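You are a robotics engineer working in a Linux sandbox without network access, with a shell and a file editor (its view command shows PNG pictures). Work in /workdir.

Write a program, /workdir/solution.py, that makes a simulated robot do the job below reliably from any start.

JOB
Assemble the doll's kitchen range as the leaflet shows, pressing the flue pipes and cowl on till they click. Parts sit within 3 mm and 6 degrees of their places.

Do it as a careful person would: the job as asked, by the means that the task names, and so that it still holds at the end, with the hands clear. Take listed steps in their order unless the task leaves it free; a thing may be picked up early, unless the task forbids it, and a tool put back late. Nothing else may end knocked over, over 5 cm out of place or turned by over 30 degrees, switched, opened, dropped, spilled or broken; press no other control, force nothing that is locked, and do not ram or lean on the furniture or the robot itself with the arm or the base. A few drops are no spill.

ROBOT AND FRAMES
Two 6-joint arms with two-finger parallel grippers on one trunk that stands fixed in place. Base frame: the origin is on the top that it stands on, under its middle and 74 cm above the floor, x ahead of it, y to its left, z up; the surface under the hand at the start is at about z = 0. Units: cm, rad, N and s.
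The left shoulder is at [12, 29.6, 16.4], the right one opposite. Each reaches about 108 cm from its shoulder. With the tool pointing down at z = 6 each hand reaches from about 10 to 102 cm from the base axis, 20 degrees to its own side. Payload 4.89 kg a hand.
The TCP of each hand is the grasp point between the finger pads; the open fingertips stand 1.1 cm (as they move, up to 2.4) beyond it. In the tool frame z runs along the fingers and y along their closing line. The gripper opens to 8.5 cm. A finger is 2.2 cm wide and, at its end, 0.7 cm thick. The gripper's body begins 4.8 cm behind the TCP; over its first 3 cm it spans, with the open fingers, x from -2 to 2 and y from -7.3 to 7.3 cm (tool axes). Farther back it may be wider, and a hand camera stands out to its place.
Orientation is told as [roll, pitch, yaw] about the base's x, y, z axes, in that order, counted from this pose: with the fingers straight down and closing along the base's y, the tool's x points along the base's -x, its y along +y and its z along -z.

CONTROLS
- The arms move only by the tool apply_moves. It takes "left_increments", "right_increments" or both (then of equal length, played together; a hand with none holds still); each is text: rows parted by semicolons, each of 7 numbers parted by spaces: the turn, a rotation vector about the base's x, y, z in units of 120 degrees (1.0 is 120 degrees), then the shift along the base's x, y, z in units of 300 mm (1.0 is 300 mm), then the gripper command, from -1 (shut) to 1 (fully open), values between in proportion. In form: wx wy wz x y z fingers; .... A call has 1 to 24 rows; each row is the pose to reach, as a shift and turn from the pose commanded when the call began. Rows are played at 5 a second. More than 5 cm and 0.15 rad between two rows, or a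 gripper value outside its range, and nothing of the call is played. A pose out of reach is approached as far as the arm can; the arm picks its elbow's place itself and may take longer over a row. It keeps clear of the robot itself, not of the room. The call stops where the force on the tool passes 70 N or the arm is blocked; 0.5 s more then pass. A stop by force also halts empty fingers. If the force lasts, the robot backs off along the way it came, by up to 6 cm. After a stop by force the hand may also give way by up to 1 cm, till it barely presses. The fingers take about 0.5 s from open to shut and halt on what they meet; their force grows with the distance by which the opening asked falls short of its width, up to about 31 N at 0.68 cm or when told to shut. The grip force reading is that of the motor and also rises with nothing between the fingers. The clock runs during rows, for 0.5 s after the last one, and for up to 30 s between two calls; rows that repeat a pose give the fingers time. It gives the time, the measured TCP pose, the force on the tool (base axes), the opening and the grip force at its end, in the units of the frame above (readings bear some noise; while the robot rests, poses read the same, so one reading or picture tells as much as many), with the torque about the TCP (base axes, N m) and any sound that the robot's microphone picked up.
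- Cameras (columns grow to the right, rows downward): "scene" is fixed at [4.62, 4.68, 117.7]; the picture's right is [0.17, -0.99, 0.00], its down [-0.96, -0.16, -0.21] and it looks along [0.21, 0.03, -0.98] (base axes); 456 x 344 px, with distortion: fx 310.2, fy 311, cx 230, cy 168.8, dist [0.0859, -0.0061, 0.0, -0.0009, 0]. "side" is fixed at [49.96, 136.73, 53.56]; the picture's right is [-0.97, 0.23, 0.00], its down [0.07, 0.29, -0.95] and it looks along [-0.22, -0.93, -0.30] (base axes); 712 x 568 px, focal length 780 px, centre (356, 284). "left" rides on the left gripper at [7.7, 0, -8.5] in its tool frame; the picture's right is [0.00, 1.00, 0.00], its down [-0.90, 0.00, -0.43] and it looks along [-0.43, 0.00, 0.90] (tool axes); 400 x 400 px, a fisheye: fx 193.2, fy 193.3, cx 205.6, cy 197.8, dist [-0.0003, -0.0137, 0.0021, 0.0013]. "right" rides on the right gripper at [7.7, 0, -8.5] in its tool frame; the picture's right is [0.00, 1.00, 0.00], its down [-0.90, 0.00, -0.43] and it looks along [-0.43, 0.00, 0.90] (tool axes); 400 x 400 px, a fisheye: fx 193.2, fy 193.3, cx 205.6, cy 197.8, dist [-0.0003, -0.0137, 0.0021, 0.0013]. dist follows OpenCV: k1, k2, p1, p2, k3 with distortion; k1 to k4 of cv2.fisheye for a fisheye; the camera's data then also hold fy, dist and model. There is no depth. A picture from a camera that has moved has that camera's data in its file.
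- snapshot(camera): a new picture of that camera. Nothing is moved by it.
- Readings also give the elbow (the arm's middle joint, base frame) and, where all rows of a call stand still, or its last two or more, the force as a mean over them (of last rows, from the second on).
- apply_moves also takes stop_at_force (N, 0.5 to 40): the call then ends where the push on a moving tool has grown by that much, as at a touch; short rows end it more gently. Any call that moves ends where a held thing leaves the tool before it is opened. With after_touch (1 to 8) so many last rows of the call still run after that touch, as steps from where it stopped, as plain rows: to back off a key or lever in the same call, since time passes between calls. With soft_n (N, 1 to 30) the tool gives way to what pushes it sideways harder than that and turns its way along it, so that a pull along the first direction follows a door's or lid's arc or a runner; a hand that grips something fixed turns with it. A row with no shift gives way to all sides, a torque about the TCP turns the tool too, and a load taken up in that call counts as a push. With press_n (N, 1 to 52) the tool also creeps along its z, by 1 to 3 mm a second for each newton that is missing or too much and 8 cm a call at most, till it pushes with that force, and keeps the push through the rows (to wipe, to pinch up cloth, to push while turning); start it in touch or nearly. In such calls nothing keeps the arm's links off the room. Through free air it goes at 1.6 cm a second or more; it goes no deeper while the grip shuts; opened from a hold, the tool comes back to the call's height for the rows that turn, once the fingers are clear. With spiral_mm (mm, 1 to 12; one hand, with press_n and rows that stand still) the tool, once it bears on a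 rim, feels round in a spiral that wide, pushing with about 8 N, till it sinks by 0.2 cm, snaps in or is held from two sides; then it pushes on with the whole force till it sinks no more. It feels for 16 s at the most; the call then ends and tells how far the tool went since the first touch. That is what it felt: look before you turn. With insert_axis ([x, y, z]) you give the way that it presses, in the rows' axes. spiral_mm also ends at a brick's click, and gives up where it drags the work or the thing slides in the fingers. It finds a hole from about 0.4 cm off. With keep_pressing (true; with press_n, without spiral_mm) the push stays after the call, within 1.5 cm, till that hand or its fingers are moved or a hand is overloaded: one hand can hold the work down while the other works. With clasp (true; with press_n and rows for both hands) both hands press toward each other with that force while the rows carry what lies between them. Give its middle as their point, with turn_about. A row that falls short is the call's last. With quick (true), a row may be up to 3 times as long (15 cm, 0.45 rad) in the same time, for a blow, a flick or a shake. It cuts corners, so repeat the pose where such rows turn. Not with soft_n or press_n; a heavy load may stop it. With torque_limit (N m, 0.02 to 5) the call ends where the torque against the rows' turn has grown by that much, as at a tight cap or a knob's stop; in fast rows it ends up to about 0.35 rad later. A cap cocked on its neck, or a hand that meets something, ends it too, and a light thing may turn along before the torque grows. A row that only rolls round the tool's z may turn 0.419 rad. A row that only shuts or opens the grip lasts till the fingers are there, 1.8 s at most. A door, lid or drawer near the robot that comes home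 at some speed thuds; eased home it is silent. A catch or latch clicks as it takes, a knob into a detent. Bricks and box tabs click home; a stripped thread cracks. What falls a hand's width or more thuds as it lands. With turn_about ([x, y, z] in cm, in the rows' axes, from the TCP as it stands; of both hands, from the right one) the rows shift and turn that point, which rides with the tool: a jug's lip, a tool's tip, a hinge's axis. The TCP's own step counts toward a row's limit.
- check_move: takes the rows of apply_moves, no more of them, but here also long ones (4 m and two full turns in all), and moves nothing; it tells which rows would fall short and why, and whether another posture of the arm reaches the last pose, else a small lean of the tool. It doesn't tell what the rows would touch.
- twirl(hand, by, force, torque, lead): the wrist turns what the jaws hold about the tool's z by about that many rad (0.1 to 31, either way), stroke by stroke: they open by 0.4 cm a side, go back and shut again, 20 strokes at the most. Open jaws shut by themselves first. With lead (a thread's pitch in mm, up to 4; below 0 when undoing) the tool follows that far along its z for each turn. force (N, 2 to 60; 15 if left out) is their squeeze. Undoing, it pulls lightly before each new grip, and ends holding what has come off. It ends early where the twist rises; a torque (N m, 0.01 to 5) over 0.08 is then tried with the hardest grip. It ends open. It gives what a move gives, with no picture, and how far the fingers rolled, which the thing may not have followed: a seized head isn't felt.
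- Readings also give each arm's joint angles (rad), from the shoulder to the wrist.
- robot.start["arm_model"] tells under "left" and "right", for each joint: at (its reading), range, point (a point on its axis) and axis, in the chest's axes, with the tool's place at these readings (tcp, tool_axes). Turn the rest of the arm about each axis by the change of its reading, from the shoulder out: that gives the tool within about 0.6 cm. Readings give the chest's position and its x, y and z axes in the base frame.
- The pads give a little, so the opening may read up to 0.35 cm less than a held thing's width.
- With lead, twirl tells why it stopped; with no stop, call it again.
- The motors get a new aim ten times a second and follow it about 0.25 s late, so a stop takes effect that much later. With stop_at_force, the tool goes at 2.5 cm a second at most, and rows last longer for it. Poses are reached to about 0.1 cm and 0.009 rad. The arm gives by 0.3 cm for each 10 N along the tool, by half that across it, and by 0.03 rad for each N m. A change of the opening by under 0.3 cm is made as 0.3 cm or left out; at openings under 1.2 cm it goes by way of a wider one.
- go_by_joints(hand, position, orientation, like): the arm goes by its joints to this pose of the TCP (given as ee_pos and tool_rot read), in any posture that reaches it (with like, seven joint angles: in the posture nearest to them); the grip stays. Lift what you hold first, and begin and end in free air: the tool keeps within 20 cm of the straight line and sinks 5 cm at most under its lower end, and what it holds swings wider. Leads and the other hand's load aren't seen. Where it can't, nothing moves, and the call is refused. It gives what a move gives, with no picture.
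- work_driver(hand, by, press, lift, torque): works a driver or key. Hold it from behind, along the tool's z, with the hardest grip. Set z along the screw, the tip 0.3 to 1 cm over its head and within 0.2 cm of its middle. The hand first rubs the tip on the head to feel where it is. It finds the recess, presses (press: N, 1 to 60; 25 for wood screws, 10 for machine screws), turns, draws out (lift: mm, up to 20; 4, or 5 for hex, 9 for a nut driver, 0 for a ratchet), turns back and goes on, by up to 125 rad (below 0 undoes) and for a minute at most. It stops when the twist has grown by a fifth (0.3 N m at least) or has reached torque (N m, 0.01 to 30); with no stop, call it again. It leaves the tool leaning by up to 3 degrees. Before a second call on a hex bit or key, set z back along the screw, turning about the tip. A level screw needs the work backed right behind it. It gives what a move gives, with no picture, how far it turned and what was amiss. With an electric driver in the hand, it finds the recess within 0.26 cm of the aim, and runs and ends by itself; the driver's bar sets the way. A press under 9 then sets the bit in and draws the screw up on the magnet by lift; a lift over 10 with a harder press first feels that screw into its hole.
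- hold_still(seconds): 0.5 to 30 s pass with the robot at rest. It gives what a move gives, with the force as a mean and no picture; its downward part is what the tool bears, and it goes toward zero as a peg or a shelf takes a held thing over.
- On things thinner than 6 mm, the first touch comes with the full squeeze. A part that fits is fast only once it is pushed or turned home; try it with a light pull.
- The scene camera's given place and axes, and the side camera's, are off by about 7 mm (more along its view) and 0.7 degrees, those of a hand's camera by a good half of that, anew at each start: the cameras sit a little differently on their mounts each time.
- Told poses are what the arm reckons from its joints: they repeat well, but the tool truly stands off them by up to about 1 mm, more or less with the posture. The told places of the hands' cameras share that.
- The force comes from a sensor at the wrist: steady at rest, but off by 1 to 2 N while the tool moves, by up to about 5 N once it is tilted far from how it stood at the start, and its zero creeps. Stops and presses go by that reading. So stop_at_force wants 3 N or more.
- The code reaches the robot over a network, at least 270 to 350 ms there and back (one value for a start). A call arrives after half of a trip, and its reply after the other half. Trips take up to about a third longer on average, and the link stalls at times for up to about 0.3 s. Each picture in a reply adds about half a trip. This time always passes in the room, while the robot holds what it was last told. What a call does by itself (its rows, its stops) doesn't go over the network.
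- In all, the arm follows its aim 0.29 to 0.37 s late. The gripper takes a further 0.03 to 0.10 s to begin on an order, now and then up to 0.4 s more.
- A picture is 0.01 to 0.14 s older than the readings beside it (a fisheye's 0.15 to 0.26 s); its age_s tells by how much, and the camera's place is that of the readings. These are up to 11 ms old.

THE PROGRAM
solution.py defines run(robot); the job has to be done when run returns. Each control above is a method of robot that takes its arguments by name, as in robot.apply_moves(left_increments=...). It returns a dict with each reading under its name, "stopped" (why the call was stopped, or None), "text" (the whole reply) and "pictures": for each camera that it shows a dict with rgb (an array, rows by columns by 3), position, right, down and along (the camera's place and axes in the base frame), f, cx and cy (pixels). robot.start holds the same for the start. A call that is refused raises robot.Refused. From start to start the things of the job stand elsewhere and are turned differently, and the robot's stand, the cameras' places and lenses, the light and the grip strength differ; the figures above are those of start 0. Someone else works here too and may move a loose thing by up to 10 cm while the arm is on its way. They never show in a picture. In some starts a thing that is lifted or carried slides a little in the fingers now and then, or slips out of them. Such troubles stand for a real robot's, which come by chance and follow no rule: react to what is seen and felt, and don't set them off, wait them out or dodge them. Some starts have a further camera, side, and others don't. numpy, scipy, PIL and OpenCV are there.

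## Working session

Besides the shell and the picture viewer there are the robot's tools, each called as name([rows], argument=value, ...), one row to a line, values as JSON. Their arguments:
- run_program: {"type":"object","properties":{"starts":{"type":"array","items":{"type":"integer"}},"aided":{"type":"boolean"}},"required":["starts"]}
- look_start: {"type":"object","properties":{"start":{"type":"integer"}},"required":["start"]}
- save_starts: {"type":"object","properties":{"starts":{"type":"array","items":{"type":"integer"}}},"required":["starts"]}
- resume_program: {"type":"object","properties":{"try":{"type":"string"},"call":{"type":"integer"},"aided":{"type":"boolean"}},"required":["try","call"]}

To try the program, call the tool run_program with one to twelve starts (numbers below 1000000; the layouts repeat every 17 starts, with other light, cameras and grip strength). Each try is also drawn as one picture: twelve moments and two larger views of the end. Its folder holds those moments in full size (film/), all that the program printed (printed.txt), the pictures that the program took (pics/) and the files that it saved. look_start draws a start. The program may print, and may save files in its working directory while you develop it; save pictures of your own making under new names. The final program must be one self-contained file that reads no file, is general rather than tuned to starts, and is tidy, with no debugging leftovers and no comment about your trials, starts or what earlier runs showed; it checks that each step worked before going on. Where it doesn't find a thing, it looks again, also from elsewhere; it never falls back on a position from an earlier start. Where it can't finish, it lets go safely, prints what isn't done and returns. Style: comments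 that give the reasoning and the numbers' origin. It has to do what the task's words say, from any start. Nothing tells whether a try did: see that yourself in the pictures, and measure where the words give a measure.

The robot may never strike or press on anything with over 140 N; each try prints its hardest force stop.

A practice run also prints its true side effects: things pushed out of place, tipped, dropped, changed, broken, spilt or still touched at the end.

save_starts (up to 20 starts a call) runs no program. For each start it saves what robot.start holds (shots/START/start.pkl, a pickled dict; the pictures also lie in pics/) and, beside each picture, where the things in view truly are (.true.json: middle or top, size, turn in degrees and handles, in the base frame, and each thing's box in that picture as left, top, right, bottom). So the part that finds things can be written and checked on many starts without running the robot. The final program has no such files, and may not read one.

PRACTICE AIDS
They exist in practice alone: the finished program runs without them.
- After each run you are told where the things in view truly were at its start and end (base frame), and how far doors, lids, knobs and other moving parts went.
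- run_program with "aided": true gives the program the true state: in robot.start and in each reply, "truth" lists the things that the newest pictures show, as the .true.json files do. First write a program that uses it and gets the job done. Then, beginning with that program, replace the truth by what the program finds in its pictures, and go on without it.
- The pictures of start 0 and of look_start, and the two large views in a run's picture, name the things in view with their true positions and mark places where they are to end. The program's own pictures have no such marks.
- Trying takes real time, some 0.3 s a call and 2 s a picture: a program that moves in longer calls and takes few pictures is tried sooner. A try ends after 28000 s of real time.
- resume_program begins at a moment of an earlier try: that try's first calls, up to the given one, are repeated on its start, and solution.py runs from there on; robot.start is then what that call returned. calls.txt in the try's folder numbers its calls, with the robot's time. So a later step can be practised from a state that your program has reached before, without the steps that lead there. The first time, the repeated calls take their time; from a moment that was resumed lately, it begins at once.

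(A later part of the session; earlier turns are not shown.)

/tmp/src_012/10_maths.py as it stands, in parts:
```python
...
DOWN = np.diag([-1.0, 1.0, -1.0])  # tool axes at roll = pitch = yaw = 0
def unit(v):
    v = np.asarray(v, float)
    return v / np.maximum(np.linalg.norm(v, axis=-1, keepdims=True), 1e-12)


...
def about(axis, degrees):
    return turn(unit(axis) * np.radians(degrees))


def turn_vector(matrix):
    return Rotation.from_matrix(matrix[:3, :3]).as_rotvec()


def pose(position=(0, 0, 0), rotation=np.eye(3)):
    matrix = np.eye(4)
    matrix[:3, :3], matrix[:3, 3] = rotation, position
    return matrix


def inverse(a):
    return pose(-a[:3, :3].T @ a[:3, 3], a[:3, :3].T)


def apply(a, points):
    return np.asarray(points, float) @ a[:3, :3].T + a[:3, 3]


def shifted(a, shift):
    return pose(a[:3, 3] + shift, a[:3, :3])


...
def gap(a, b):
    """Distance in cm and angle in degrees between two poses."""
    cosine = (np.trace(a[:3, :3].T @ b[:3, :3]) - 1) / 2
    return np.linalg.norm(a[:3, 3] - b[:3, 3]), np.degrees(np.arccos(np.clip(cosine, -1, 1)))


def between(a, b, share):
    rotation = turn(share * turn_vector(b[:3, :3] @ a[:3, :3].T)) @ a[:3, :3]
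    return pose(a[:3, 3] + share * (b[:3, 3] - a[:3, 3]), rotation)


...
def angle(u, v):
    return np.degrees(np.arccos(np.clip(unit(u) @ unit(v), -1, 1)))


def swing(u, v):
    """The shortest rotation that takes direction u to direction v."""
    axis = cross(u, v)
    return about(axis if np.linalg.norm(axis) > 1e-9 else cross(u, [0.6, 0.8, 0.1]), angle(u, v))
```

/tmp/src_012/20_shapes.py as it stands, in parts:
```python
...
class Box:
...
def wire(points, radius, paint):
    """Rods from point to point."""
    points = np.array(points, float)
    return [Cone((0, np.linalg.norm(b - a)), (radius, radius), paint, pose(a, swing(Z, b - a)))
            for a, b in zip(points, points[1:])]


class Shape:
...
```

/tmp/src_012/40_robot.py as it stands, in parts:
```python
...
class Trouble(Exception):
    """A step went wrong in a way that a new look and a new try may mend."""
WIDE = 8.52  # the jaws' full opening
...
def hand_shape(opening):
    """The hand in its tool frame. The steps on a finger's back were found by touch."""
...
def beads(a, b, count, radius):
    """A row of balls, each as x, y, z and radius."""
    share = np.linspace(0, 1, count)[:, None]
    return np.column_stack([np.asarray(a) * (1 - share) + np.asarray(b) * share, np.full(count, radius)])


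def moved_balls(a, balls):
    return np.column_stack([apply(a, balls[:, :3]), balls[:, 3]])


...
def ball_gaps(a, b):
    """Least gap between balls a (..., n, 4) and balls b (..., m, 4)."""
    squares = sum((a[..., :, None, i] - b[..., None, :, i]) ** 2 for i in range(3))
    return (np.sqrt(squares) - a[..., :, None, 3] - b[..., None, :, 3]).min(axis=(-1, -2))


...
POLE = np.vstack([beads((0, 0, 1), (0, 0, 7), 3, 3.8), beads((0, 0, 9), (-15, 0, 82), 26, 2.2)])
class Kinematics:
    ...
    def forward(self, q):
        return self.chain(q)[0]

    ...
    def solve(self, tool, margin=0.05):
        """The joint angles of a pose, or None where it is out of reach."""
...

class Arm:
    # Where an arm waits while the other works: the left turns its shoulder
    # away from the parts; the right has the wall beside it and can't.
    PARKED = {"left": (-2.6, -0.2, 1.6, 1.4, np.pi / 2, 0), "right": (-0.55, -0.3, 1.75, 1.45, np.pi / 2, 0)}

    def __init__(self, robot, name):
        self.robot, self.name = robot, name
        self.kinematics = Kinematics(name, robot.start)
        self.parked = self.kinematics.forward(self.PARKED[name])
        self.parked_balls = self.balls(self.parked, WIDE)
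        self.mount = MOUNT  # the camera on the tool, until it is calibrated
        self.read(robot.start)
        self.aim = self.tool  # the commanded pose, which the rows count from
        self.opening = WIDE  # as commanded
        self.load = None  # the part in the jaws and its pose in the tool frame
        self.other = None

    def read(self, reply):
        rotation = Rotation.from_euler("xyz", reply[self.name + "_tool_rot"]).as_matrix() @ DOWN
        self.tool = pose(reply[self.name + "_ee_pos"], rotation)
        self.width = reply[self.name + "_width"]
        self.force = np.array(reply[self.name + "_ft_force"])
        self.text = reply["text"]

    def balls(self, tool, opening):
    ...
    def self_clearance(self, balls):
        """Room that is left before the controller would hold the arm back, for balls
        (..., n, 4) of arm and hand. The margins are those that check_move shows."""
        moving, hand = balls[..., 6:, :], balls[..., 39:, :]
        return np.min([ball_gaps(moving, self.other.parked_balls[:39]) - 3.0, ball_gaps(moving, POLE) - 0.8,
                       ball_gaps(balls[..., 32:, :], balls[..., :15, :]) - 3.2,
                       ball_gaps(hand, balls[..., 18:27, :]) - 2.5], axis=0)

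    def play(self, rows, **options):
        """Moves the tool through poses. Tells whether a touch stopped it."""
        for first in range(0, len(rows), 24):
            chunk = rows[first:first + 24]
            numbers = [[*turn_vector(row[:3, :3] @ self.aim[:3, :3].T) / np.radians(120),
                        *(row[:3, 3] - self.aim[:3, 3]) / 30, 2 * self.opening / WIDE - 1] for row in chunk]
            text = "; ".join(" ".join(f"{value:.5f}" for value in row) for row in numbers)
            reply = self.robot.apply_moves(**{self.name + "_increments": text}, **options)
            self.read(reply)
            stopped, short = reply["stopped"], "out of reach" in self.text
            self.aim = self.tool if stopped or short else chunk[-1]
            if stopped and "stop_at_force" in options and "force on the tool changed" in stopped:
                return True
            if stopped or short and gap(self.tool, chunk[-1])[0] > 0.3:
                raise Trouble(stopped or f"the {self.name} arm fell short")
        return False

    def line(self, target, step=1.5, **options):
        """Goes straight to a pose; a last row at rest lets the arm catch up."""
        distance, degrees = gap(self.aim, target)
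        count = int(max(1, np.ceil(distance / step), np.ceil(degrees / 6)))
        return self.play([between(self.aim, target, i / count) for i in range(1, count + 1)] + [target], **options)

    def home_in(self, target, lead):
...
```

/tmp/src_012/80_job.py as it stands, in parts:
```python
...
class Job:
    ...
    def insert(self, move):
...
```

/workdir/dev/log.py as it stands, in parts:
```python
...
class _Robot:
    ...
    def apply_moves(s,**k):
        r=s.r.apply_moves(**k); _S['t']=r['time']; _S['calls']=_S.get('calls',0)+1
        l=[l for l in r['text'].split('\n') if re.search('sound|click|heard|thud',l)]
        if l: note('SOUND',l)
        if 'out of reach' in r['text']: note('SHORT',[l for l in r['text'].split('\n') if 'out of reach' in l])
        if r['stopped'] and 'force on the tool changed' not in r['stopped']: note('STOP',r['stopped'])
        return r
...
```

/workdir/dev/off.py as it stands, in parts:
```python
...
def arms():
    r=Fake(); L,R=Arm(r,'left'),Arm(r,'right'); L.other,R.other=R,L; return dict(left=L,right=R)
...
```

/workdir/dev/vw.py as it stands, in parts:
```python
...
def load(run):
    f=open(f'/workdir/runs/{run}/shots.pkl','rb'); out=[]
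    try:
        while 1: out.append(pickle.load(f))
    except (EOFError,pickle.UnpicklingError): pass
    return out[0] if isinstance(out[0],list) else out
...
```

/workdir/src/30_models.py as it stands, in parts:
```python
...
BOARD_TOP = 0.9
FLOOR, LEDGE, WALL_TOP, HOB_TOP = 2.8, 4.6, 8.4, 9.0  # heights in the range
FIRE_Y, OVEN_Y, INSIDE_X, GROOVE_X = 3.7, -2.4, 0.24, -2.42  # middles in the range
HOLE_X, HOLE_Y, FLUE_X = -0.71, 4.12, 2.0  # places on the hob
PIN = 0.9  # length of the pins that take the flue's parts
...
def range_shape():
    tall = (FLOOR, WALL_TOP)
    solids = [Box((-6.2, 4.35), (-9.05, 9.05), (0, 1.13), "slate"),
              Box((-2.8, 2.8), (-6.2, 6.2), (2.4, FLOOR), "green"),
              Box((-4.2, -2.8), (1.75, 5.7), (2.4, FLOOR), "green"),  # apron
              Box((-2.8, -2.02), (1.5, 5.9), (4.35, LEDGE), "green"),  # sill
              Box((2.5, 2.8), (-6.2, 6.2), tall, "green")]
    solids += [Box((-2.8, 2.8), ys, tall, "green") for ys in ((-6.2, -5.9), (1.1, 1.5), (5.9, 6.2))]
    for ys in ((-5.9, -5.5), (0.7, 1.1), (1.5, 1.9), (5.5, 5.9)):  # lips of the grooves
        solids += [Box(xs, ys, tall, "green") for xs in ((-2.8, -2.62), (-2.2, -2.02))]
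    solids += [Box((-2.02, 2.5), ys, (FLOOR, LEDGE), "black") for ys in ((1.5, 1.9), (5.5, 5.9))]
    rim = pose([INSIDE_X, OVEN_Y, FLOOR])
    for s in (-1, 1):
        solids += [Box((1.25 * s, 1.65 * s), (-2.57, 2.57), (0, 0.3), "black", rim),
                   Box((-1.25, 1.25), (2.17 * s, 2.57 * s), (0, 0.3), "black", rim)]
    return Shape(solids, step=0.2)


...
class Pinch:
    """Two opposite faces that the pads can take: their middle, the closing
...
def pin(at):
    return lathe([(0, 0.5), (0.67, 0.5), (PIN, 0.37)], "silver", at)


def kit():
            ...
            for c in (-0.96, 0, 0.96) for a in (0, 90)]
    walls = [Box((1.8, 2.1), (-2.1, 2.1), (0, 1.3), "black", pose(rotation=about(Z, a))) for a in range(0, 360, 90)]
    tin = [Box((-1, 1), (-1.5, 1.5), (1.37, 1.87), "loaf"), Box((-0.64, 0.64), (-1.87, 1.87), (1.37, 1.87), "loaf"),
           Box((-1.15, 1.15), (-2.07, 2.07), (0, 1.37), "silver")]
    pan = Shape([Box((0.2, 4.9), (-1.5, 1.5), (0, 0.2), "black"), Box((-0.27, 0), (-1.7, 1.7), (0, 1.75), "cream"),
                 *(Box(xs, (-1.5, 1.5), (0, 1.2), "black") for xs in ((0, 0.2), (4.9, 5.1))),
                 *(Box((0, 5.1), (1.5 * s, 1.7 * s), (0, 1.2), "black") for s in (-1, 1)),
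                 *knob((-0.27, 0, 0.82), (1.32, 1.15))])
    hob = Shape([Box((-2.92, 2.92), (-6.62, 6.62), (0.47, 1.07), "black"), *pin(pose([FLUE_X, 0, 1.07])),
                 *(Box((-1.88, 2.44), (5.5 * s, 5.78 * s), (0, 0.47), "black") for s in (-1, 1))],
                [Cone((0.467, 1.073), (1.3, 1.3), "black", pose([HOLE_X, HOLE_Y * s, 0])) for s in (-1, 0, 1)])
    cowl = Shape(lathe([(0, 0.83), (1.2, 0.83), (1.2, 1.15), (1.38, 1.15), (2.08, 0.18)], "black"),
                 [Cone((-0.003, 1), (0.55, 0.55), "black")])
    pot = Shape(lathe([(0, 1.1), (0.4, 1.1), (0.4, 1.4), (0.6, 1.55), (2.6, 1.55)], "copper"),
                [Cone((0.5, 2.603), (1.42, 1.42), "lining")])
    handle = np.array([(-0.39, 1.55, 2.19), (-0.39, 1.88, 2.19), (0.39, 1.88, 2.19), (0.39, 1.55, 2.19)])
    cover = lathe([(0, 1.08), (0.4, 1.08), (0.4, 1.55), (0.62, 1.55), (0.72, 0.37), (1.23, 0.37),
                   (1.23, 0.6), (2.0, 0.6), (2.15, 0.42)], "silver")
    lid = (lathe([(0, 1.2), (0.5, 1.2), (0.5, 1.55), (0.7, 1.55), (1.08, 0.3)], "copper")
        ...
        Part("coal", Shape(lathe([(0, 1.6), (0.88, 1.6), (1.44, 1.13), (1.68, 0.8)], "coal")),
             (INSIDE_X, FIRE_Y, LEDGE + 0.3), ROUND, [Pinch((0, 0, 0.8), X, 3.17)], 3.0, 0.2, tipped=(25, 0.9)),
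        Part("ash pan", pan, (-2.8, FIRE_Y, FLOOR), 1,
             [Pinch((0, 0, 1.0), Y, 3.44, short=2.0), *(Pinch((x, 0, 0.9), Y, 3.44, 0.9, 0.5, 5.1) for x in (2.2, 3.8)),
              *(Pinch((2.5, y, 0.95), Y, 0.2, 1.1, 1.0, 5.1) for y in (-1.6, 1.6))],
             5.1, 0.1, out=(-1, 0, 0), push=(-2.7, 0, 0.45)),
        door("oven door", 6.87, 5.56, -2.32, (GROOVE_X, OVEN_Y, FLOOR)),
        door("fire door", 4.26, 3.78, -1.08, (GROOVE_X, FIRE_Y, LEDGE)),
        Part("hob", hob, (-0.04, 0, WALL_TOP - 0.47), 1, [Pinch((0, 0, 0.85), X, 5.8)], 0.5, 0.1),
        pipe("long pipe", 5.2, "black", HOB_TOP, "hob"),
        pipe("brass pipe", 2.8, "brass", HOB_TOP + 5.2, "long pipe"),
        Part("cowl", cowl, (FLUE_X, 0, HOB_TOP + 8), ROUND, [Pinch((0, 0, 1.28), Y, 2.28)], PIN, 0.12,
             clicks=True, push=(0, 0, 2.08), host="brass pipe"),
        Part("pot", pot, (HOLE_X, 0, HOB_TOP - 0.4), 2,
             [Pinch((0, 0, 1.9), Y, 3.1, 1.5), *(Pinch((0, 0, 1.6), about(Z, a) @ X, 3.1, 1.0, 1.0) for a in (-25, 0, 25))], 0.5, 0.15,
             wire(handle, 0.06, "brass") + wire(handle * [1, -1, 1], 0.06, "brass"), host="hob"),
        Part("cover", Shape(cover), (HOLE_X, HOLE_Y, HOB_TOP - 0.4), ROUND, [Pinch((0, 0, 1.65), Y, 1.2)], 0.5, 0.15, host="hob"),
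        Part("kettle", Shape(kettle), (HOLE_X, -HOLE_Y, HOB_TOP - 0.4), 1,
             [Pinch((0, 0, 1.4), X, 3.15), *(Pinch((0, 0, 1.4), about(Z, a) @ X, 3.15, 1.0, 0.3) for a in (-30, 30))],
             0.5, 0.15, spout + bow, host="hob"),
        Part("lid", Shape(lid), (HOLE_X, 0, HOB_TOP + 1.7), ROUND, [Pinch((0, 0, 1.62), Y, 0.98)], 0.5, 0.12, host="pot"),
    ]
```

```bash
cd /workdir && for p in grate "loaf tin" "ash pan" "oven door" hob; do echo "== $p"; N=2 ./py dev/part.py 12 "$p" | cut -c1-200 | tr -d '\n' | sed 's/\([0-9][0-9]:\)/\n\1/g'; echo; done
```

```text
== grate

51:  132 p24 c53 right True (-1.9 0 1.0) 0.3 0.5 0.0 w0.28 -0.02 SEAT (0.01 0.05 0.03) yaw 0.00 tilt 0 chk 0.78 
52:  133 p24 c54 right True (-1.9 0 1.0) 0.3 0.7 0.0 w0.27 0.02 SEAT (-0.04 0.02 0.05) yaw 90.00 tilt 0 chk 0.70 
54:  136 p24 c53 right True (-1.9 0 1.0) 0.3 0.2 0.0 w0.28 0.00 SEAT (0.02 0.03 0.04) yaw -90.00 tilt 0 chk 0.74 
55:  127 p24 c53 right True (-1.9 0 1.0) 0.3 0.7 0.0 w0.28 0.04 SEAT (-0.05 0.12 0.04) yaw -90.00 tilt 0 chk 0.70 
58:  133 p24 c53 right False (-1.9 0 1.0) 1.0 7.9 14.9 w0.29 down   187 p28 c75 right True (-1.9 0 1.0) 0.3 1.0 0.0 w0.29 0.02 SEAT (-0.03 0.04 0.08) yaw 180.00 tilt 0 chk 0.70 
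59:  131 p24 c54 right True (-1.9 0 1.0) 0.3 12.2 0.0 w0.27 -0.01 SEAT (0.14 0.09 0.06) yaw 0.00 tilt 0 chk 0.75 
60:  134 p25 c55 right False (-1.9 0 1.0) 1.3 41.2 59.9 w0.00 !p26 the grate was not gripped   180 p29 c73 right False (-1.9 0 1.0) 1.0 11.4 14.9 w0.29 down  ...1 more
61:  129 p24 c53 right True (-1.9 0 1.0) 0.3 0.4 0.0 w0.27 0.02 SEAT (0.04 0.08 0.06) yaw -90.00 tilt 0 chk 0.71 
62:  130 p24 c53 right True (-1.9 0 1.0) 0.3 1.2 0.0 w0.27 0.08 SEAT (0.07 0.14 0.06) yaw 90.00 tilt 0 chk 0.77 
64:  134 p24 c53 right True (-1.9 0 1.0) 0.3 0.1 0.0 w0.26 0.02 SEAT (0.02 0.09 0.06) yaw 90.00 tilt 0 chk 0.71 
66:  129 p24 c53 right True (-1.9 0 1.0) 0.3 14.1 0.0 w0.27 -0.03 SEAT (-0.03 -0.02 0.05) yaw 0.00 tilt 0 chk 0.65 
67:  126 p24 c53 right False (-1.9 0 1.0) 1.0 15.2 15.0 w0.29 !p26 no free way was found for  down   168 p28 c74 right False (-1.9 0 1.0) 1.0 15.3 14.9 w0.29 !p30 no free way was found for  down  ...2 more
== loaf tin

51:  194 p30 c82 right False (0 0 0.9) 1.6 14.4 14.9 w4.08 down   246 p34 c103 right True (0 0 1.1) 0.3 0.5 20.0 w2.27 0.06 SEAT (-0.01 -0.11 0.13) yaw -90.00 tilt 0 chk 0.67 
52:  195 p30 c83 right True (0 0 1.1) 0.3 0.4 20.0 w2.30 -0.02 SEAT (-0.15 0.15 0.16) yaw 90.00 tilt 0 chk 0.62 
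54:  195 p30 c81 right True (0 0 1.1) 0.3 0.7 20.0 w2.27 -0.02 SEAT (-0.13 0.02 0.15) yaw 91.00 tilt 0 chk 0.71 
55:  187 p30 c82 right False (0 0 0.9) 2.3 46.1 44.9 w4.12 !p31 the right arm fell short
58:!p34 no grasp was found for the !p38 no grasp was found for the !p39 no grasp was found for the !p40 no grasp was found for the !p41 no grasp was found for the !p42 no grasp was found for the insp?
59:  193 p32 c86 right True (0 0 1.1) 0.3 0.5 20.0 w2.28 0.13 SEAT (-0.07 -0.10 0.14) yaw 89.00 tilt 0 chk 0.70 
60:  290 p39 c124 right False (0 0 1.1) 1.0 30.2 29.9 !p40 the loaf tin is no longer  insp?p41   321 p44 c137 right True (0 0 1.1) 1.3 14.9 24.8 w2.32 -0.10 SEAT (-0.18 0.11 0.12) yaw 89.00 tilt 0 chk 0.66 
61:  189 p30 c82 right True (0 0 1.1) 0.3 3.1 20.0 w2.31 0.29 0.30 0.31 0.32 0.36 0.31 0.36 0.32 0.35 0.48 0.35 0.39 0.79 !p45 the loaf tin did not go in down   458 p47 c202 right True (0 0 1.1) 0.3 4.3 20.0 w2.31 0.19 SEAT (-0.04 -0.11 0.19) yaw 90.00 tilt 0 chk 0.64 
62:  190 p30 c82 right True (0 0 1.1) 0.3 11.3 20.0 w2.31 0.07 SEAT (-0.01 -0.08 0.15) yaw 89.00 tilt 0 chk 0.70 
64:  192 p30 c81 right True (0 0 1.1) 0.3 6.4 20.0 w2.31 SLID(p32) 0.43 0.46 0.49 0.50 0.50 0.48 0.50 0.52 0.49 0.52 0.50 0.51 0.51 !p45 the loaf tin did not go in down   454 p48 c197 right True (0 0 1.1) 0.3 1.4 20.0 w2.31 0.01 SEAT (-0.13 0.21 0.15) yaw 89.00 tilt 0 chk 0.72 
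66:  194 p32 c85 right True (0 0 1.1) 0.3 0.1 20.0 w2.26 0.10 SEAT (-0.06 0.10 0.15) yaw 90.00 tilt 0 chk 0.61 
67:  324 p43 c145 right True (0 0 1.1) 1.3 0.2 20.0 w2.33 SLID(p45) 0.00 SEAT (-0.13 -0.06 0.17) yaw -90.00 tilt 0 chk 0.70 
== ash pan

51:  367 p46 c161 right True (-1.2 0 0.8) 2.3 9.5 0.0 w0.93 4.30 4.36 4.39 4.39 4.14 4.23 4.02 4.41 4.39 !p57 the ash pan did not go in down   512 p59 c249 right True (-1.2 0 0.8) 1.6 0.9 0.0 w0.93 -0.02 push True 0.08 SEAT (-0.07 -0.00 0.00) yaw -90.00 tilt 0 chk 0.75 
52:  307 p42 c140 right True (-0.1 0 1.2) 0.0 14.4 15.0 w3.47 0.03 push True 0.14 SEAT (-0.16 0.01 -0.00) yaw -90.00 tilt 0 chk 0.81 
54:  415 p50 c180 right True (-0.1 0 1.2) 0.6 0.5 0.0 w3.47 -0.01 push True 0.09 SEAT (-0.05 -0.03 -0.01) yaw -90.00 tilt 0 chk 0.82 
55:
58:insp?p53   465 p56 c180 right True (-0.1 0 1.2) 0.0 16.0 15.0 w3.44 -0.02 push True -0.01 SEAT (-0.03 -0.03 0.04) yaw -90.00 tilt 0 chk 0.79 
59:  317 p45 c145 right False (3.8 0 0.9) 0.5 3.4 0.1 w3.50 !p46 the ash pan was not grippe   361 p49 c164 right False (3.8 0 0.9) 0.5 1.2 0.1 w3.46 !p50 the ash pan was not grippe  ...6 more
60:  452 p56 c197 left True (-0.1 0 1.2) 0.0 14.1 15.0 w3.44 -0.00 push True -0.03 SEAT (0.05 0.04 -0.01) yaw -90.00 tilt 0 chk 0.84 
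61:  572 p59 c259 right True (-0.1 0 1.2) 0.6 0.8 0.0 w3.43 -0.06 push True 0.07 SEAT (-0.05 -0.02 -0.01) yaw -90.00 tilt 0 chk 0.76 
62:  365 p46 c161 right True (-0.1 0 1.2) 0.0 14.2 15.0 w3.47 0.03 push True 0.10 SEAT (-0.12 0.14 0.01) yaw -90.00 tilt 0 chk 0.82 
64:  778 p80 c346 right True (-1.2 0 0.8) 2.3 14.6 15.0 w0.92 !p82 the held thing left the to insp?p83   828 p86 c370 right True (-0.1 0 1.2) 0.0 14.9 15.0 w3.46 3.03 2.95 3.35 0.06 push True 0.16 SEAT (-0.08 -0.08 -0.01) yaw -90.00 tilt 0 chk 0.81 
66:  312 p45 c144 right True (-0.1 0 1.2) 0.6 6.4 0.0 w3.51 3.05 3.18 3.34 1.07 push True 0.09 SEAT (-0.03 -0.09 -0.03) yaw -91.00 tilt 0 chk 0.78 
67:  439 p55 c203 right True (-0.1 0 1.2) 0.6 6.9 0.0 w3.48 3.24 3.26 3.26 2.40 3.43 2.88 3.35 0.37 push True 0.04 SEAT (0.00 -0.14 -0.03) yaw -91.00 tilt 0 chk 0.78 
== oven door

51:  584 p65 c283 right True (0 0 5.2) 0.0 0.6 0.0 w0.33 0.10 SEAT (-0.03 -0.04 -0.01) yaw -91.00 tilt 0 chk 0.70 
52:  377 p48 c173 right True (0 0 5.2) 0.0 1.5 0.0 w0.31 0.05 SEAT (0.11 0.04 0.00) yaw -90.00 tilt 0 chk 0.80 
54:  492 p56 c215 right True (0 0 5.2) 0.0 0.9 0.0 w0.31 5.55 1.05 push True -0.13 SEAT (-0.02 0.01 -0.06) yaw -90.00 tilt 0 chk 0.78 
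55:
58:  546 p62 c215 right True (0 0 5.2) 0.0 0.7 0.0 w0.32 0.09 SEAT (0.03 0.03 0.01) yaw -90.00 tilt 0 chk 0.64 
59:  597 p65 c270 right True (0 0 5.2) 0.0 0.4 0.0 w0.30 5.66 0.11 SEAT (-0.00 -0.02 0.03) yaw -90.00 tilt 0 chk 0.78 
60:  524 p62 c231 left True (0 0 5.2) 0.0 5.6 0.0 w0.35 0.13 SEAT (0.01 -0.03 0.00) yaw -90.00 tilt 0 chk 0.81 
61:  656 p67 c298 right True (0 0 5.2) 0.0 3.4 0.0 w0.32 !p68 the held thing left the to insp?p69 insp?p72 !p75 no grasp was found for the !p76 no grasp was found for the !p77 no grasp was found for the 
62:  433 p52 c194 right True (0 0 5.2) 0.0 1.1 0.0 w0.31 0.06 SEAT (0.02 0.06 0.00) yaw -90.00 tilt 0 chk 0.83 
64:  927 p95 c424 right True (0 0 5.2) 0.0 2.9 0.0 w0.33 0.05 SEAT (0.10 0.09 -0.03) yaw -90.00 tilt 0 chk 0.78 
66:  415 p56 c202 right True (0 0 5.2) 0.0 1.0 0.0 w0.31 0.09 SEAT (0.14 -0.05 0.01) yaw -91.00 tilt 0 chk 0.69 
67:  571 p68 c285 right True (0 0 5.2) 0.0 0.8 0.0 w0.32 5.47 1.06 push True -0.08 SEAT (0.01 0.03 -0.01) yaw -90.00 tilt 0 chk 0.70 
== hob

51:  1190 p119 c603 right True (0 0 0.8) 0.3 0.5 0.0 w5.80 0.06 SEAT (0.01 0.01 -0.07) yaw -91.00 tilt 0 chk 0.79 
52:  996 p108 c518 left True (0 0 0.8) 0.3 0.6 0.0 w5.81 SLID(p111) 0.36 0.09 SEAT (-0.08 0.09 -0.08) yaw -90.00 tilt 0 chk 0.80 
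54:  1156 p118 c567 right True (0 0 0.8) 0.3 0.3 0.0 w5.80 0.17 SEAT (-0.04 0.00 -0.09) yaw -90.00 tilt 0 chk 0.84 
55:
58:  1542 p197 c590 right True (0 0 0.8) 0.3 0.3 0.0 w5.79 SLID(p199) 0.41 0.13 SEAT (-0.02 0.04 -0.06) yaw -90.00 tilt 0 chk 0.78 
59:  988 p119 c456 left True (0 0 0.8) 0.3 0.6 0.0 w5.81 0.46 0.05 SEAT (-0.10 -0.02 -0.03) yaw -90.00 tilt 0 chk 0.78 
60:  1502 p195 c649 left True (0 0 0.8) 0.3 0.2 0.0 w5.79 0.43 0.04 SEAT (-0.16 -0.04 -0.10) yaw -90.00 tilt 0 chk 0.84 
61:
62:  1024 p109 c514 right True (0 0 0.8) 0.3 0.4 0.0 w5.81 0.44 0.10 SEAT (-0.06 0.06 -0.05) yaw -90.00 tilt 0 chk 0.82 
64:  1256 p122 c574 left True (0 0 0.8) 0.3 0.1 0.0 w5.81 !p123 the held thing left the to   1295 p125 c592 left True (0 0 0.8) 0.3 0.7 0.0 w5.81 !p126 the held thing left the to  ...1 more
66:  1412 p176 c659 right True (0 0 0.8) 0.3 0.9 0.0 w5.81 0.49 0.13 SEAT (-0.10 0.05 -0.05) yaw -91.00 tilt 0 chk 0.78 
67:  928 p83 c357 right True (0 0 0.8) 0.3 0.4 0.0 w5.80 0.07 SEAT (-0.00 0.02 -0.07) yaw -90.00 tilt 0 chk 0.80 
```

```bash
cd /workdir && cat > dev/t_slide.py <<'E'
exec(open('dev/off.py').read())
for run in sorted(d[14:] for d in glob.glob('/workdir/runs/%s_*'%sys.argv[1])):
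    S=load(run); cur=None; out=[]
    def flush():
        if cur and len(cur['d'])>0:
            d=np.array(cur['d']); 
            if np.abs(d-d[0]).max()>.2 or np.abs(d[0]).max()>.33 or max(np.abs(cur['t']))>3: print(run[4:],cur['n'],'p',cur['i'],' '.join('(%.1f %.1f %.1f t%d)'%(*x,t) for x,t in list(zip(d,cur['t']))[:5]))
    for i,d in enumerate(S):
        if 'measure_load' not in d['tag']: continue
        n,h=d['load']; p=PARTS[n]; t=d['truth'].get(TRUE[n])
        if 'take' in d['tag']: flush(); cur=dict(n=n,h=h,d=[],t=[],i=i,last=None)
        if t is None or t['centre']==cur['last'] and 0: continue
        cur['last']=t['centre']; at=d['tool']@cur['h']
        if np.linalg.norm(np.array(t['centre'])-apply(at,p.shape.centre))>3: continue
        cur['d'].append(np.array(t['centre'])-apply(at,p.shape.centre)); cur['t'].append(t['tilt']-angle(at[:3,2],Z))
    flush(); del S
E
./py dev/t_slide.py 012; grep -h "press" runs/012_start5[129]/log.txt | cut -c1-100 | head -30
```

```text
start51 loaf tin p 36 (0.0 0.1 0.2 t-1) (-0.0 -0.1 0.2 t0)
start51 ash pan p 48 (-0.0 0.0 0.2 t-8) (0.1 -0.0 0.1 t8) (-0.0 -0.0 0.2 t7) (0.0 0.0 0.4 t6) (0.0 -0.0 0.4 t2)
start52 fire door p 69 (-0.0 -0.1 0.1 t-1) (-0.1 0.0 -0.1 t0) (-0.1 0.0 -0.1 t0) (-0.1 -0.0 -0.0 t0) (-0.0 0.0 -0.1 t0)
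start52 hob p 110 (0.0 0.0 -0.1 t0) (0.0 0.0 -0.4 t0) (0.0 0.0 -0.4 t0)
start52 brass pipe p 126 (0.1 -0.0 -0.0 t0) (0.0 0.1 0.0 t0) (0.1 0.0 0.0 t0) (0.0 0.0 0.1 t-2) (0.1 0.0 0.1 t-1)
start54 coal p 38 (0.0 -0.0 -0.1 t-3) (0.0 -0.0 -0.1 t-3)
start54 fire door p 65 (-0.1 -0.0 -0.1 t-1) (0.1 -0.0 0.1 t0) (0.0 0.0 0.2 t0) (0.1 0.0 0.1 t0) (0.0 0.0 0.1 t0)
start54 fire door p 78 (-0.2 -0.0 -0.1 t0) (0.0 -0.0 0.1 t0) (0.1 0.0 0.1 t0) (0.1 -0.1 0.2 t0) (0.1 0.0 0.1 t0)
start54 fire door p 104 (-0.3 -0.0 0.1 t-1) (0.1 -0.0 0.3 t0)
start54 pot p 148 (-0.1 -0.1 0.0 t0) (-0.1 0.0 0.1 t0) (-0.4 0.0 0.0 t-9) (-0.4 -0.0 -0.1 t-8) (-0.4 0.0 -0.1 t-9)
start58 ash pan p 58 (-0.4 -0.2 -0.0 t0) (0.5 -0.0 0.1 t-2)
start58 cover p 268 (0.4 0.1 0.0 t0)
start59 loaf tin p 34 (-0.1 0.1 0.2 t0) (-0.1 -0.1 0.1 t0)
start59 coal p 41 (-0.1 -0.1 -0.1 t-7) (-0.0 0.1 -0.1 t13)
start59 fire door p 74 (0.1 -0.1 -0.0 t0) (0.1 -0.0 -0.2 t0) (0.1 -0.0 -0.2 t0) (0.1 0.0 -0.2 t-1) (0.1 0.1 -0.2 t0)
start61 loaf tin p 49 (0.1 -0.0 0.2 t-2) (-0.1 -0.2 0.2 t-2)
start61 ash pan p 61 (-0.1 0.0 0.1 t-1) (0.1 0.0 0.1 t0)
start62 fire door p 60 (-0.0 0.3 0.1 t-1) (-0.0 0.1 0.2 t0) (-0.0 0.0 0.2 t0) (0.1 0.0 0.2 t0) (-0.0 0.0 0.2 t0)
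start62 brass pipe p 146 (-0.1 -0.0 0.2 t-1) (-0.1 -0.0 -0.1 t1) (-0.0 -0.0 -0.0 t1) (-0.0 -0.1 -0.0 t1) (-0.0 -0.0 -0.0 t1)
start62 lid p 284 (-0.0 0.1 0.1 t0) (0.4 0.0 0.4 t48)
start64 loaf tin p 32 (0.1 0.1 -0.0 t-4) (0.0 -0.1 -0.2 t-1) (0.0 -0.1 -0.2 t-1) (0.1 -0.0 -0.1 t-2) (0.1 -0.1 -0.2 t-2)
start64 loaf tin p 50 (-0.1 -0.1 0.1 t0) (-0.0 0.2 0.1 t0)
start64 coal p 68 (-0.0 -0.0 0.2 t0) (0.0 -0.2 -0.1 t0)
start64 coal p 72 (-0.0 -0.2 -0.1 t0) (0.0 0.1 -0.2 t0)
start64 pot p 174 (-0.2 -0.1 0.1 t-2) (-0.2 -0.1 0.1 t-3)
start64 pot p 180 (-0.2 -0.2 0.0 t-3) (-0.2 -0.1 0.2 t2)
start64 pot p 197 (0.2 -0.0 0.0 t0) (-0.0 0.1 0.2 t0)
start66 ash pan p 47 (0.1 -0.1 -0.0 t-5) (0.1 0.0 -0.0 t4) (0.1 0.0 -0.0 t3) (0.1 -0.0 0.1 t4) (0.1 0.0 0.1 t0)
start66 fire door p 77 (0.1 0.0 -0.0 t0) (-0.1 -0.0 -0.4 t0) (-0.0 -0.1 -0.4 t0) (-0.1 -0.1 -0.4 t0) (-0.1 -0.0 -0.4 t0)
start66 long pipe p 186 (-0.0 -0.0 -0.4 t-11) (0.3 0.3 0.0 t10)
start67 ash pan p 57 (0.2 0.0 -0.3 t-5) (0.2 0.1 -0.2 t3) (0.2 0.0 -0.1 t4) (0.2 0.0 0.0 t4) (0.2 0.1 -0.0 t-3)
start67 brass pipe p 101 (0.0 0.0 -0.1 t0) (-0.0 -0.0 0.0 t0) (0.0 -0.0 0.1 t2) (0.0 0.0 0.1 t0) (0.0 0.0 0.7 t-6)
start67 pot p 118 (-0.0 0.0 0.1 t5) (-0.0 0.0 0.2 t5)
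start67 pot p 130 (-0.0 -0.0 -0.1 t-3) (-0.1 -0.1 0.0 t-3)
start67 cover p 165 (0.0 -0.0 0.1 t0) (0.1 0.0 0.1 t0) (0.1 0.1 0.3 t2) (0.2 0.0 0.3 t-2) (0.1 0.0 0.3 t-2)
1490 p148 c777 press -0.02 (-0.50 -0.70 3.30)  1.52
1491 p148 c778 press -0.05 (-0.70 -1.00 10.60)  1.52
1493 p148 c779 press -0.21 (-0.60 -1.50 11.60) heard: snap 1.52
1494 p148 c780 press -0.31 (-1.20 -1.80 14.70)  1.52
1496 p148 c781 press -0.54 (-0.90 -0.60 14.30)  1.52
1498 p148 c782 press -0.87 (0.20 0.70 12.70)  1.52
1499 p148 c783 press -1.13 (0.30 0.80 12.20)  1.52
1501 p148 c784 press -1.38 (-1.00 -1.60 12.60)  1.52
1632 p160 c862 press -0.11 (0.10 0.60 3.20)  1.55
1634 p160 c863 press -0.16 (-0.20 -0.10 7.70)  1.55
1635 p160 c864 press -0.28 (-0.50 -0.20 11.90)  1.52
1637 p160 c865 press -0.43 (-0.90 -1.50 15.90) heard: snap 1.52
1639 p160 c866 press -0.68 (1.20 -1.70 16.00)  1.52
1640 p160 c867 press -0.93 (1.90 -0.70 15.40)  1.52
1642 p160 c868 press -1.12 (1.90 -0.80 16.30)  1.52
1644 p160 c869 press -1.54 (2.60 -0.10 11.90)  1.52
1661 p160 c877 press 0.00 (-0.30 -0.60 4.00)  0.00
1663 p160 c878 press -0.01 (-1.20 -2.10 11.40)  0.00
1665 p160 c879 press -0.01 (-1.90 -3.00 15.90)  0.00
1666 p160 c880 press -0.01 (-2.70 -4.30 23.00)  0.00
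1668 p160 c881 press -0.01 (-1.70 -2.80 27.40)  0.00
1670 p160 c882 press -0.02 (-2.60 -4.10 34.10)  0.00
1948 p188 c1059 press -0.02 (-0.20 -0.40 3.70)  2.25
1950 p188 c1060 press -0.03 (-0.90 -1.90 10.70)  2.25
1952 p188 c1061 press -0.05 (-0.40 -0.90 15.20)  2.25
1953 p188 c1062 press -0.14 (-1.00 -2.20 18.90) heard: snap 2.25
1955 p188 c1063 press -0.37 (-1.60 -1.90 20.10)  2.25
1956 p188 c1064 press -0.60 (-0.90 -1.90 20.00)  2.25
1958 p188 c1065 press -0.84 (-1.40 -2.30 19.40)  2.25
1960 p188 c1066 press -1.04 (-1.50 -2.00 19.80)  2.20
```

```bash
cd /workdir && mkdir -p dev/old/src_016 && cp src/* dev/old/src_016/ && python3 - <<'E'
import re
def sub(f,a,b,n=1):
    s=open(f).read(); assert s.count(a)>=1,(f,a); s=s.replace(a,b) if n==0 else s.replace(a,b,n); open(f,'w').write(s)
f='src/30_models.py'
sub(f,"FLOOR, LEDGE, WALL_TOP, HOB_TOP = 2.8, 4.6, 8.4, 9.0  # heights in the range","PLINTH, FLOOR, LEDGE, WALL_TOP, HOB_TOP = 1.13, 2.8, 4.6, 8.4, 9.0  # heights in the range")
sub(f,"HOLE_X, HOLE_Y, FLUE_X = -0.71, 4.12, 2.0  # places on the hob","HOB_X, HOLE_X, HOLE_Y, FLUE_X = -0.04, -0.75, 4.12, 1.96  # the hob's middle, its holes and its pin")
sub(f,"(0, 1.13), \"slate\")","(0, PLINTH), \"slate\")")
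sub(f,"*pin(pose([FLUE_X, 0, 1.07]))","*pin(pose([FLUE_X - HOB_X, 0, 1.07]))")
sub(f,"pose([HOLE_X, HOLE_Y * s, 0])","pose([HOLE_X - HOB_X, HOLE_Y * s, 0])")
sub(f,"(-0.04, 0, WALL_TOP - 0.47)","(HOB_X, 0, WALL_TOP - 0.47)")
sub(f,"""[Pinch((0, 0, 1.9), Y, 3.1, 1.5), *(Pinch((0, 0, 1.6), about(Z, a) @ X, 3.1, 1.0, 1.0) for a in (-25, 0, 25))], 0.5, 0.15,
             wire(handle""","""[Pinch((0, 0, 1.9), about(Z, a) @ X, 3.1, 1.5 if abs(a) > 40 else 1.0, 0.3 * bool(a % 90)) for a in range(-60, 91, 30)],
             0.5, 0.15, wire(handle""")
sub(f,"""ROUND, [Pinch((0, 0, 1.65), Y, 1.2)], 0.5, 0.15, host="hob"),""","""ROUND,
             [Pinch((0, 0, 1.65), Y, 1.2), Pinch((0, 0, 0.5), Y, 3.1, 1.0, 2.0)], 0.5, 0.15, host="hob"),""")
sub(f,"""[Pinch((0, 0, 1.4), X, 3.15), *(Pinch((0, 0, 1.4), about(Z, a) @ X, 3.15, 1.0, 0.3) for a in (-30, 30))],""",
"""[*(Pinch((0, 0, 1.4), about(Z, a) @ X, 3.15, 1.0, abs(a) / 100) for a in (0, -30, 30)), Pinch((0, 0, 3.85), X, 0.4, 1.4, 2.5)],""")
sub(f,"""ROUND, [Pinch((0, 0, 1.62), Y, 0.98)], 0.5, 0.12, host="pot"),""","""ROUND,
             [Pinch((0, 0, 1.62), Y, 0.98), Pinch((0, 0, 0.6), Y, 3.1, 1.0, 2.0)], 0.5, 0.12, host="pot"),""")

f='src/40_robot.py'
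sub(f,'''        self.load = None  # the part in the jaws and its pose in the tool frame
''','''        self.load = None  # the part in the jaws and its pose in the tool frame
        self.clicks = 0  # how many have been heard
''')
sub(f,'''        self.text = reply["text"]
''','')
s=open(f).read(); a=s.index('    def play(self'); b=s.index('    def line(self')
s=s[:a]+'''    def increments(self, rows):
        numbers = [[*turn_vector(row[:3, :3] @ self.aim[:3, :3].T) / np.radians(120),
                    *(row[:3, 3] - self.aim[:3, 3]) / 30, 2 * self.opening / WIDE - 1] for row in rows]
        return {self.name + "_increments": "; ".join(" ".join(f"{value:.5f}" for value in row) for row in numbers)}

    def can_play(self, rows):
        """Asks the controller, whose idea of the robot's own room is not quite that of the balls."""
        some = rows[::-1][::len(rows) // 24 + 1][::-1]
        return "fall short" not in self.robot.check_move(**self.increments(some))["text"]

    def play(self, rows, **options):
        """Moves the tool through poses. Tells whether a touch stopped it."""
        for first in range(0, len(rows), 24):
            chunk = rows[first:first + 24]
            reply = self.robot.apply_moves(**self.increments(chunk), **options)
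            self.read(reply)
            self.clicks += "snap" in reply["text"] or "click" in reply["text"]
            stopped, short = reply["stopped"], "out of reach" in reply["text"]
            self.aim = self.tool if stopped or short else chunk[-1]
            if stopped and "stop_at_force" in options and "force on the tool changed" in stopped:
                return True
            if stopped or short and gap(self.tool, chunk[-1])[0] > 0.3:
                raise Trouble(stopped or f"the {self.name} arm fell short")
        return False

'''+s[b:]
s=s.replace('''        distance, degrees = gap(self.aim, target)
        count = int(max(1, np.ceil(distance / step), np.ceil(degrees / 6)))
        return self.play([between(self.aim, target, i / count) for i in range(1, count + 1)] + [target], **options)
''','''        return self.play(straight(self.aim, target, step) + [target])
''').replace("def line(self, target, step=1.5, **options):","def line(self, target, step=1.5):")
s=s.replace('''class Arm:
''','''def straight(a, b, step):
    """Rows from one pose to another, at most a step and 6 degrees apart."""
    distance, degrees = gap(a, b)
    count = int(max(1, np.ceil(distance / step), np.ceil(degrees / 6)))
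    return [between(a, b, i / count) for i in range(1, count + 1)]


class Arm:
''')
open(f,'w').write(s)
E
cat > src/50_space.py <<'E'
# --------------------------------------------------------------------------
# Free space. An obstacle is a shape with its pose in the base frame.
# --------------------------------------------------------------------------

TABLE = Shape([Box((-10, 74), (-60, 75), (-5, 0), "table")], step=20)
CRUISE = 5.3  # above the tallest loose part, wherever someone may have put it
OPEN = 1.5  # the arm lags and cuts corners, so it needs this much room on long ways


def distances(obstacles, points, reach):
    """Distance from points (n, 3) to the nearest obstacle, as far as a reach."""
    result = np.full(len(points), float(reach))
    for shape, at in obstacles:
        local = (points - at[:3, 3]) @ at[:3, :3]
        near = np.all((local > shape.low - reach) & (local < shape.high + reach), axis=1)
        if near.any():
            result[near] = np.minimum(result[near], shape.distance(local[near]))
    return result


def ball_clearance(obstacles, balls):
    """Least gap to the obstacles, for balls (..., n, 4)."""
    flat = balls.reshape(-1, 4)
    return (distances(obstacles, flat[:, :3], 8) - flat[:, 3]).reshape(balls.shape[:-1]).min(axis=-1)


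def gaps(obstacles, shape, at, reach):
    """A shape's gaps to the obstacles within a reach. Solids first meet with an
    edge of one of them, so the edges of each are tried against the other."""
    skin, centre = apply(at, shape.skin), apply(at, shape.centre)
    for other, place in obstacles:
        local = apply(inverse(place), centre)
        if np.linalg.norm(local - np.clip(local, other.low, other.high)) < shape.radius + reach:
            yield distances([(other, place)], skin, reach).min()
            yield distances([(shape, at)], apply(place, other.skin), reach).min()


def room(obstacles, shape, at, reach):
    return min(gaps(obstacles, shape, at, reach), default=reach)


def is_clear(obstacles, shape, at, margin):
    return all(each >= margin for each in gaps(obstacles, shape, at, margin + 0.01))


def can_stand(arm, tool, opening, obstacles):
    """Whether the arm reaches a pose, clear of the robot and with its links clear of the room."""
    if arm.kinematics.solve(tool) is None:
        return False
    balls = arm.balls(tool, opening)
    return arm.self_clearance(balls) > 0 and ball_clearance(obstacles, balls[6:39]) > OPEN


def clearances(arm, poses, obstacles):
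    """For each pose, the room that is left above CRUISE, beyond OPEN and to the robot itself."""
    own = np.array([arm.balls(p, arm.width) for p in poses])
    balls = own
    if arm.load:
        part, held = arm.load
        points = apply(held, part.shape.skin[::max(1, len(part.shape.skin) // 40)])
        load = np.column_stack([points, np.full(len(points), 0.3)])
        balls = np.concatenate([own, [moved_balls(p, load) for p in poses]], axis=1)
    return np.column_stack([(balls[:, 39:, 2] - balls[:, 39:, 3]).min(axis=1) - CRUISE,
                            ball_clearance(obstacles, balls[:, 6:]) - OPEN, arm.self_clearance(own)])


def exits(arm, tool, obstacles):
    """Poses in the open that the hand and its load reach from a pose on a straight line, the
    steepest first. Their room may not shrink on it, and has to grow after a slot's depth."""
    shapes = [(hand_shape(round(arm.width, 1)), np.eye(4))] + ([(arm.load[0].plain.shape, arm.load[1])] if arm.load else [])

    def tightest(at):
        return min(room(obstacles, shape, at @ held, 0.8) for shape, held in shapes)

    def follow(way):
        lost = 0
        for distance in (0.4, 0.8, 1.3, *range(2, 15)):
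            at = shifted(tool, distance * way)
            here = tightest(at)
            if arm.kinematics.solve(at, 0) is None or here < min(0.5, first + 0.15 * max(0, distance - 1.5)) - 0.06:
                return []
            *spare, own = clearances(arm, [at], obstacles)[0]
            lost += 0.8 - here + 0.1 * max(0, 2 - own) + 0.02
            if min(spare) >= 0:
                return [(lost, at)]
        return []

    if clearances(arm, [tool], obstacles)[0, :2].min() > -0.1:
        yield tool
    first = tightest(tool)
    for slant in (0, 30, 60, 90):
        found = [end for bearing in range(0, 360, 45 if slant else 360) for end in follow(about(Z, bearing) @ about(Y, slant) @ Z)]
        yield from (at for _, at in sorted(found, key=lambda end: end[0]))


def leg(arm, a, b):
    """Closely spaced poses from a to b: straight if only the height differs, else by the joints."""
    qa, qb = arm.kinematics.solve(a, -0.1), arm.kinematics.solve(b, -0.1)
    if qa is None or qb is None:
        return None
    distance, degrees = gap(a, b)
    if degrees < 0.1 and np.linalg.norm(a[:2, 3] - b[:2, 3]) < 0.01:
        return [a] + straight(a, b, 0.7)
    count = int(max(distance / 0.7, np.abs(qb - qa).max() / 0.03, abs(qb[0] - qa[0]) / 0.015)) + 2
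    return [a] + [arm.kinematics.forward(q) for q in np.linspace(qa, qb, count)[1:-1]] + [b]


def is_free_way(arm, poses, obstacles):
    """Whether a way stays in the open, and a centimetre from the controller's limit unless its ends are nearer."""
    poses = poses[:-1:2] + poses[-1:]
    if any(arm.kinematics.solve(p, 0) is None for p in poses[1:]):
        return False
    spare = clearances(arm, poses, obstacles)
    return np.all(spare > np.min([spare[0], spare[-1], (0, 0, 1)], axis=0) - 0.2)


def rows_along(poses):
    """Rows within the limits of apply_moves, shorter towards both ends of a leg."""
    rows, last = [], poses[0]
    for here, following in zip(poses[1:], poses[2:]):
        to_end = min(gap(here, end)[0] + gap(here, end)[1] / 6 for end in (poses[0], poses[-1]))
        distance, degrees = gap(last, following)
        if distance > min(4.4, 1.8 + 0.7 * to_end) or degrees > 8.2:
            rows.append(here)
            last = here
    return rows + [poses[-1]]


def open_ways(arm, start, end, obstacles):
    """Rows from one pose in the open to another: over the lowest height that is free, else by a detour."""
    random = np.random.default_rng(0)
    for attempt in range(36):
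        height = min(start[2, 3], end[2, 3]) + (0, 3, 6, 10, 14, 19)[attempt % 6]
        stops = [start, *(shifted(p, Z * max(0, height - p[2, 3])) for p in (start, end)), end]
        if attempt >= 6:
            joints = [arm.kinematics.solve(p, -0.1) for p in stops[1:3]]
            if joints[0] is None or joints[1] is None:
                continue
            middle = arm.kinematics.forward((joints[0] + joints[1]) / 2)
            middle = pose([random.uniform(20, 40), middle[1, 3] + random.uniform(-15, 15), random.uniform(16, 30)],
                          swing(middle[:3, 2], -Z) @ middle[:3, :3])
            stops.insert(2, middle)
        legs = [leg(arm, a, b) for a, b in zip(stops, stops[1:]) if max(gap(a, b)) > 0.01]
        if None not in legs and (not legs or is_free_way(arm, sum(legs, []), obstacles)):
            yield sum(map(rows_along, legs), []) + [end]


def ways_to(arm, target, obstacles):
    """Rows from the open, where the hand is, to a pose that may lie in a tight place."""
    for gate in itertools.islice(exits(arm, target, obstacles), 4):
        for rows in itertools.islice(open_ways(arm, arm.aim, gate, obstacles), 4):
            yield rows if gate is target else rows + straight(gate, target, 1.0) + [target]


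def viewpoints(arm, point, distance, toward, obstacles):
    """Poses from which the hand's camera sees a point, unhidden and above the
    fingers in its picture. Those from the given direction and near the hand come first."""
    options = []
    hiding = [thing for thing in obstacles if distances([thing], point[None], 2)[0] > 1.5]
    slants = [np.eye(3)] + [about(Z, a) @ about(Y, b) for b in (15, 30, 45) for a in range(0, 360, 45)]
    for slant, roll, farther in itertools.product(slants, range(0, 360, 30), (0, 5, 12)):
        axes = swing(Z, toward) @ slant @ about(Z, roll) @ DOWN
        eye = point - (distance + farther) * axes[:, 2]
        tool = pose(eye - axes @ arm.mount[:3, 3], axes)
        joints = arm.kinematics.solve(tool, 0.1) if axes[2, 2] < -0.45 else None
        if joints is not None:
            cost = angle(-axes[:, 2], toward) / 10 + farther / 3 + 0.5 * np.abs(joints - arm.joints).sum()
            options.append((cost, eye, tool))
    for _, eye, tool in sorted(options, key=lambda option: option[0]):
        if not can_stand(arm, tool, WIDE, obstacles):
            continue
        balls = arm.balls(tool, arm.width)
        sight = beads(point + 2.5 * unit(eye - point), eye, 16, 0.7)
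        if (arm.self_clearance(balls) > 1.5 and ball_clearance(obstacles, balls[39:]) > OPEN and ball_clearance(hiding, sight) > 0
                and ball_gaps(sight, np.vstack([balls[:28], arm.other.parked_balls[:15], POLE[3:]])) > 0.5):
            yield tool


E
python3 - <<'E'
import pickle,numpy as np
s=pickle.load(open('/workdir/shots/0/start.pkl','rb')); print([k for k in s]); print(s['text'][:900])
E
cat > /tmp/t.py <<'E'
exec(open('dev/off.py').read())
A=arms()
for a in A.values(): print(a.kinematics.solve(a.tool), a.robot.start[a.name+'_joint angles'])
E
./py /tmp/t.py
```

```text
['stopped', 'text', 'time', 'left_ee_pos', 'left_tool_rot', 'left_ft_force', 'left_torque', 'left_width', 'left_grip_force', 'left_joint angles', 'left_elbow', 'right_ee_pos', 'right_tool_rot', 'right_ft_force', 'right_torque', 'right_width', 'right_grip_force', 'right_joint angles', 'right_elbow', 'chest position', 'chest axes', 'pictures', 'arm_model']
time: 0.0
left_ee_pos: [56.51, 51.64, 26.49]
left_tool_rot: [0.002, 0.002, -0.002]
left_ft_force: [0.0, 0.0, 0.0]
left_torque: [0.0, 0.0, 0.0]
left_width: 8.52
left_grip_force: 0.1
left_joint angles: [-0.45, 0.031, 0.0, 1.751, 1.782, 1.574, -0.452]
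left_elbow: [7.49, 42.0, 58.91]
right_ee_pos: [55.9, -4.39, 28.91]
right_tool_rot: [0.002, 0.0, 0.0]
right_ft_force: [0.0, 0.0, 0.0]
right_torque: [0.0, 0.0, 0.0]
right_width: 8.52
right_grip_force: 0.1
right_joint angles: [0.429, 0.286, 0.0, 1.388, 1.676, 1.571, 0.429]
right_elbow: [16.6, -36.39, 57.2]
chest position: [-0.0, -0.0, 16.42]
chest axes: [[1.0, 0.0004, 0.0], [-0.0004, 1.0, 0.0], [0.0, 0.0, 1.0]]
[-0.451  0.032  1.75   1.781  1.573 -0.453] [-0.45, 0.031, 0.0, 1.751, 1.782, 1.574, -0.452]
[0.429 0.287 1.389 1.676 1.569 0.429] [0.429, 0.286, 0.0, 1.388, 1.676, 1.571, 0.429]
```

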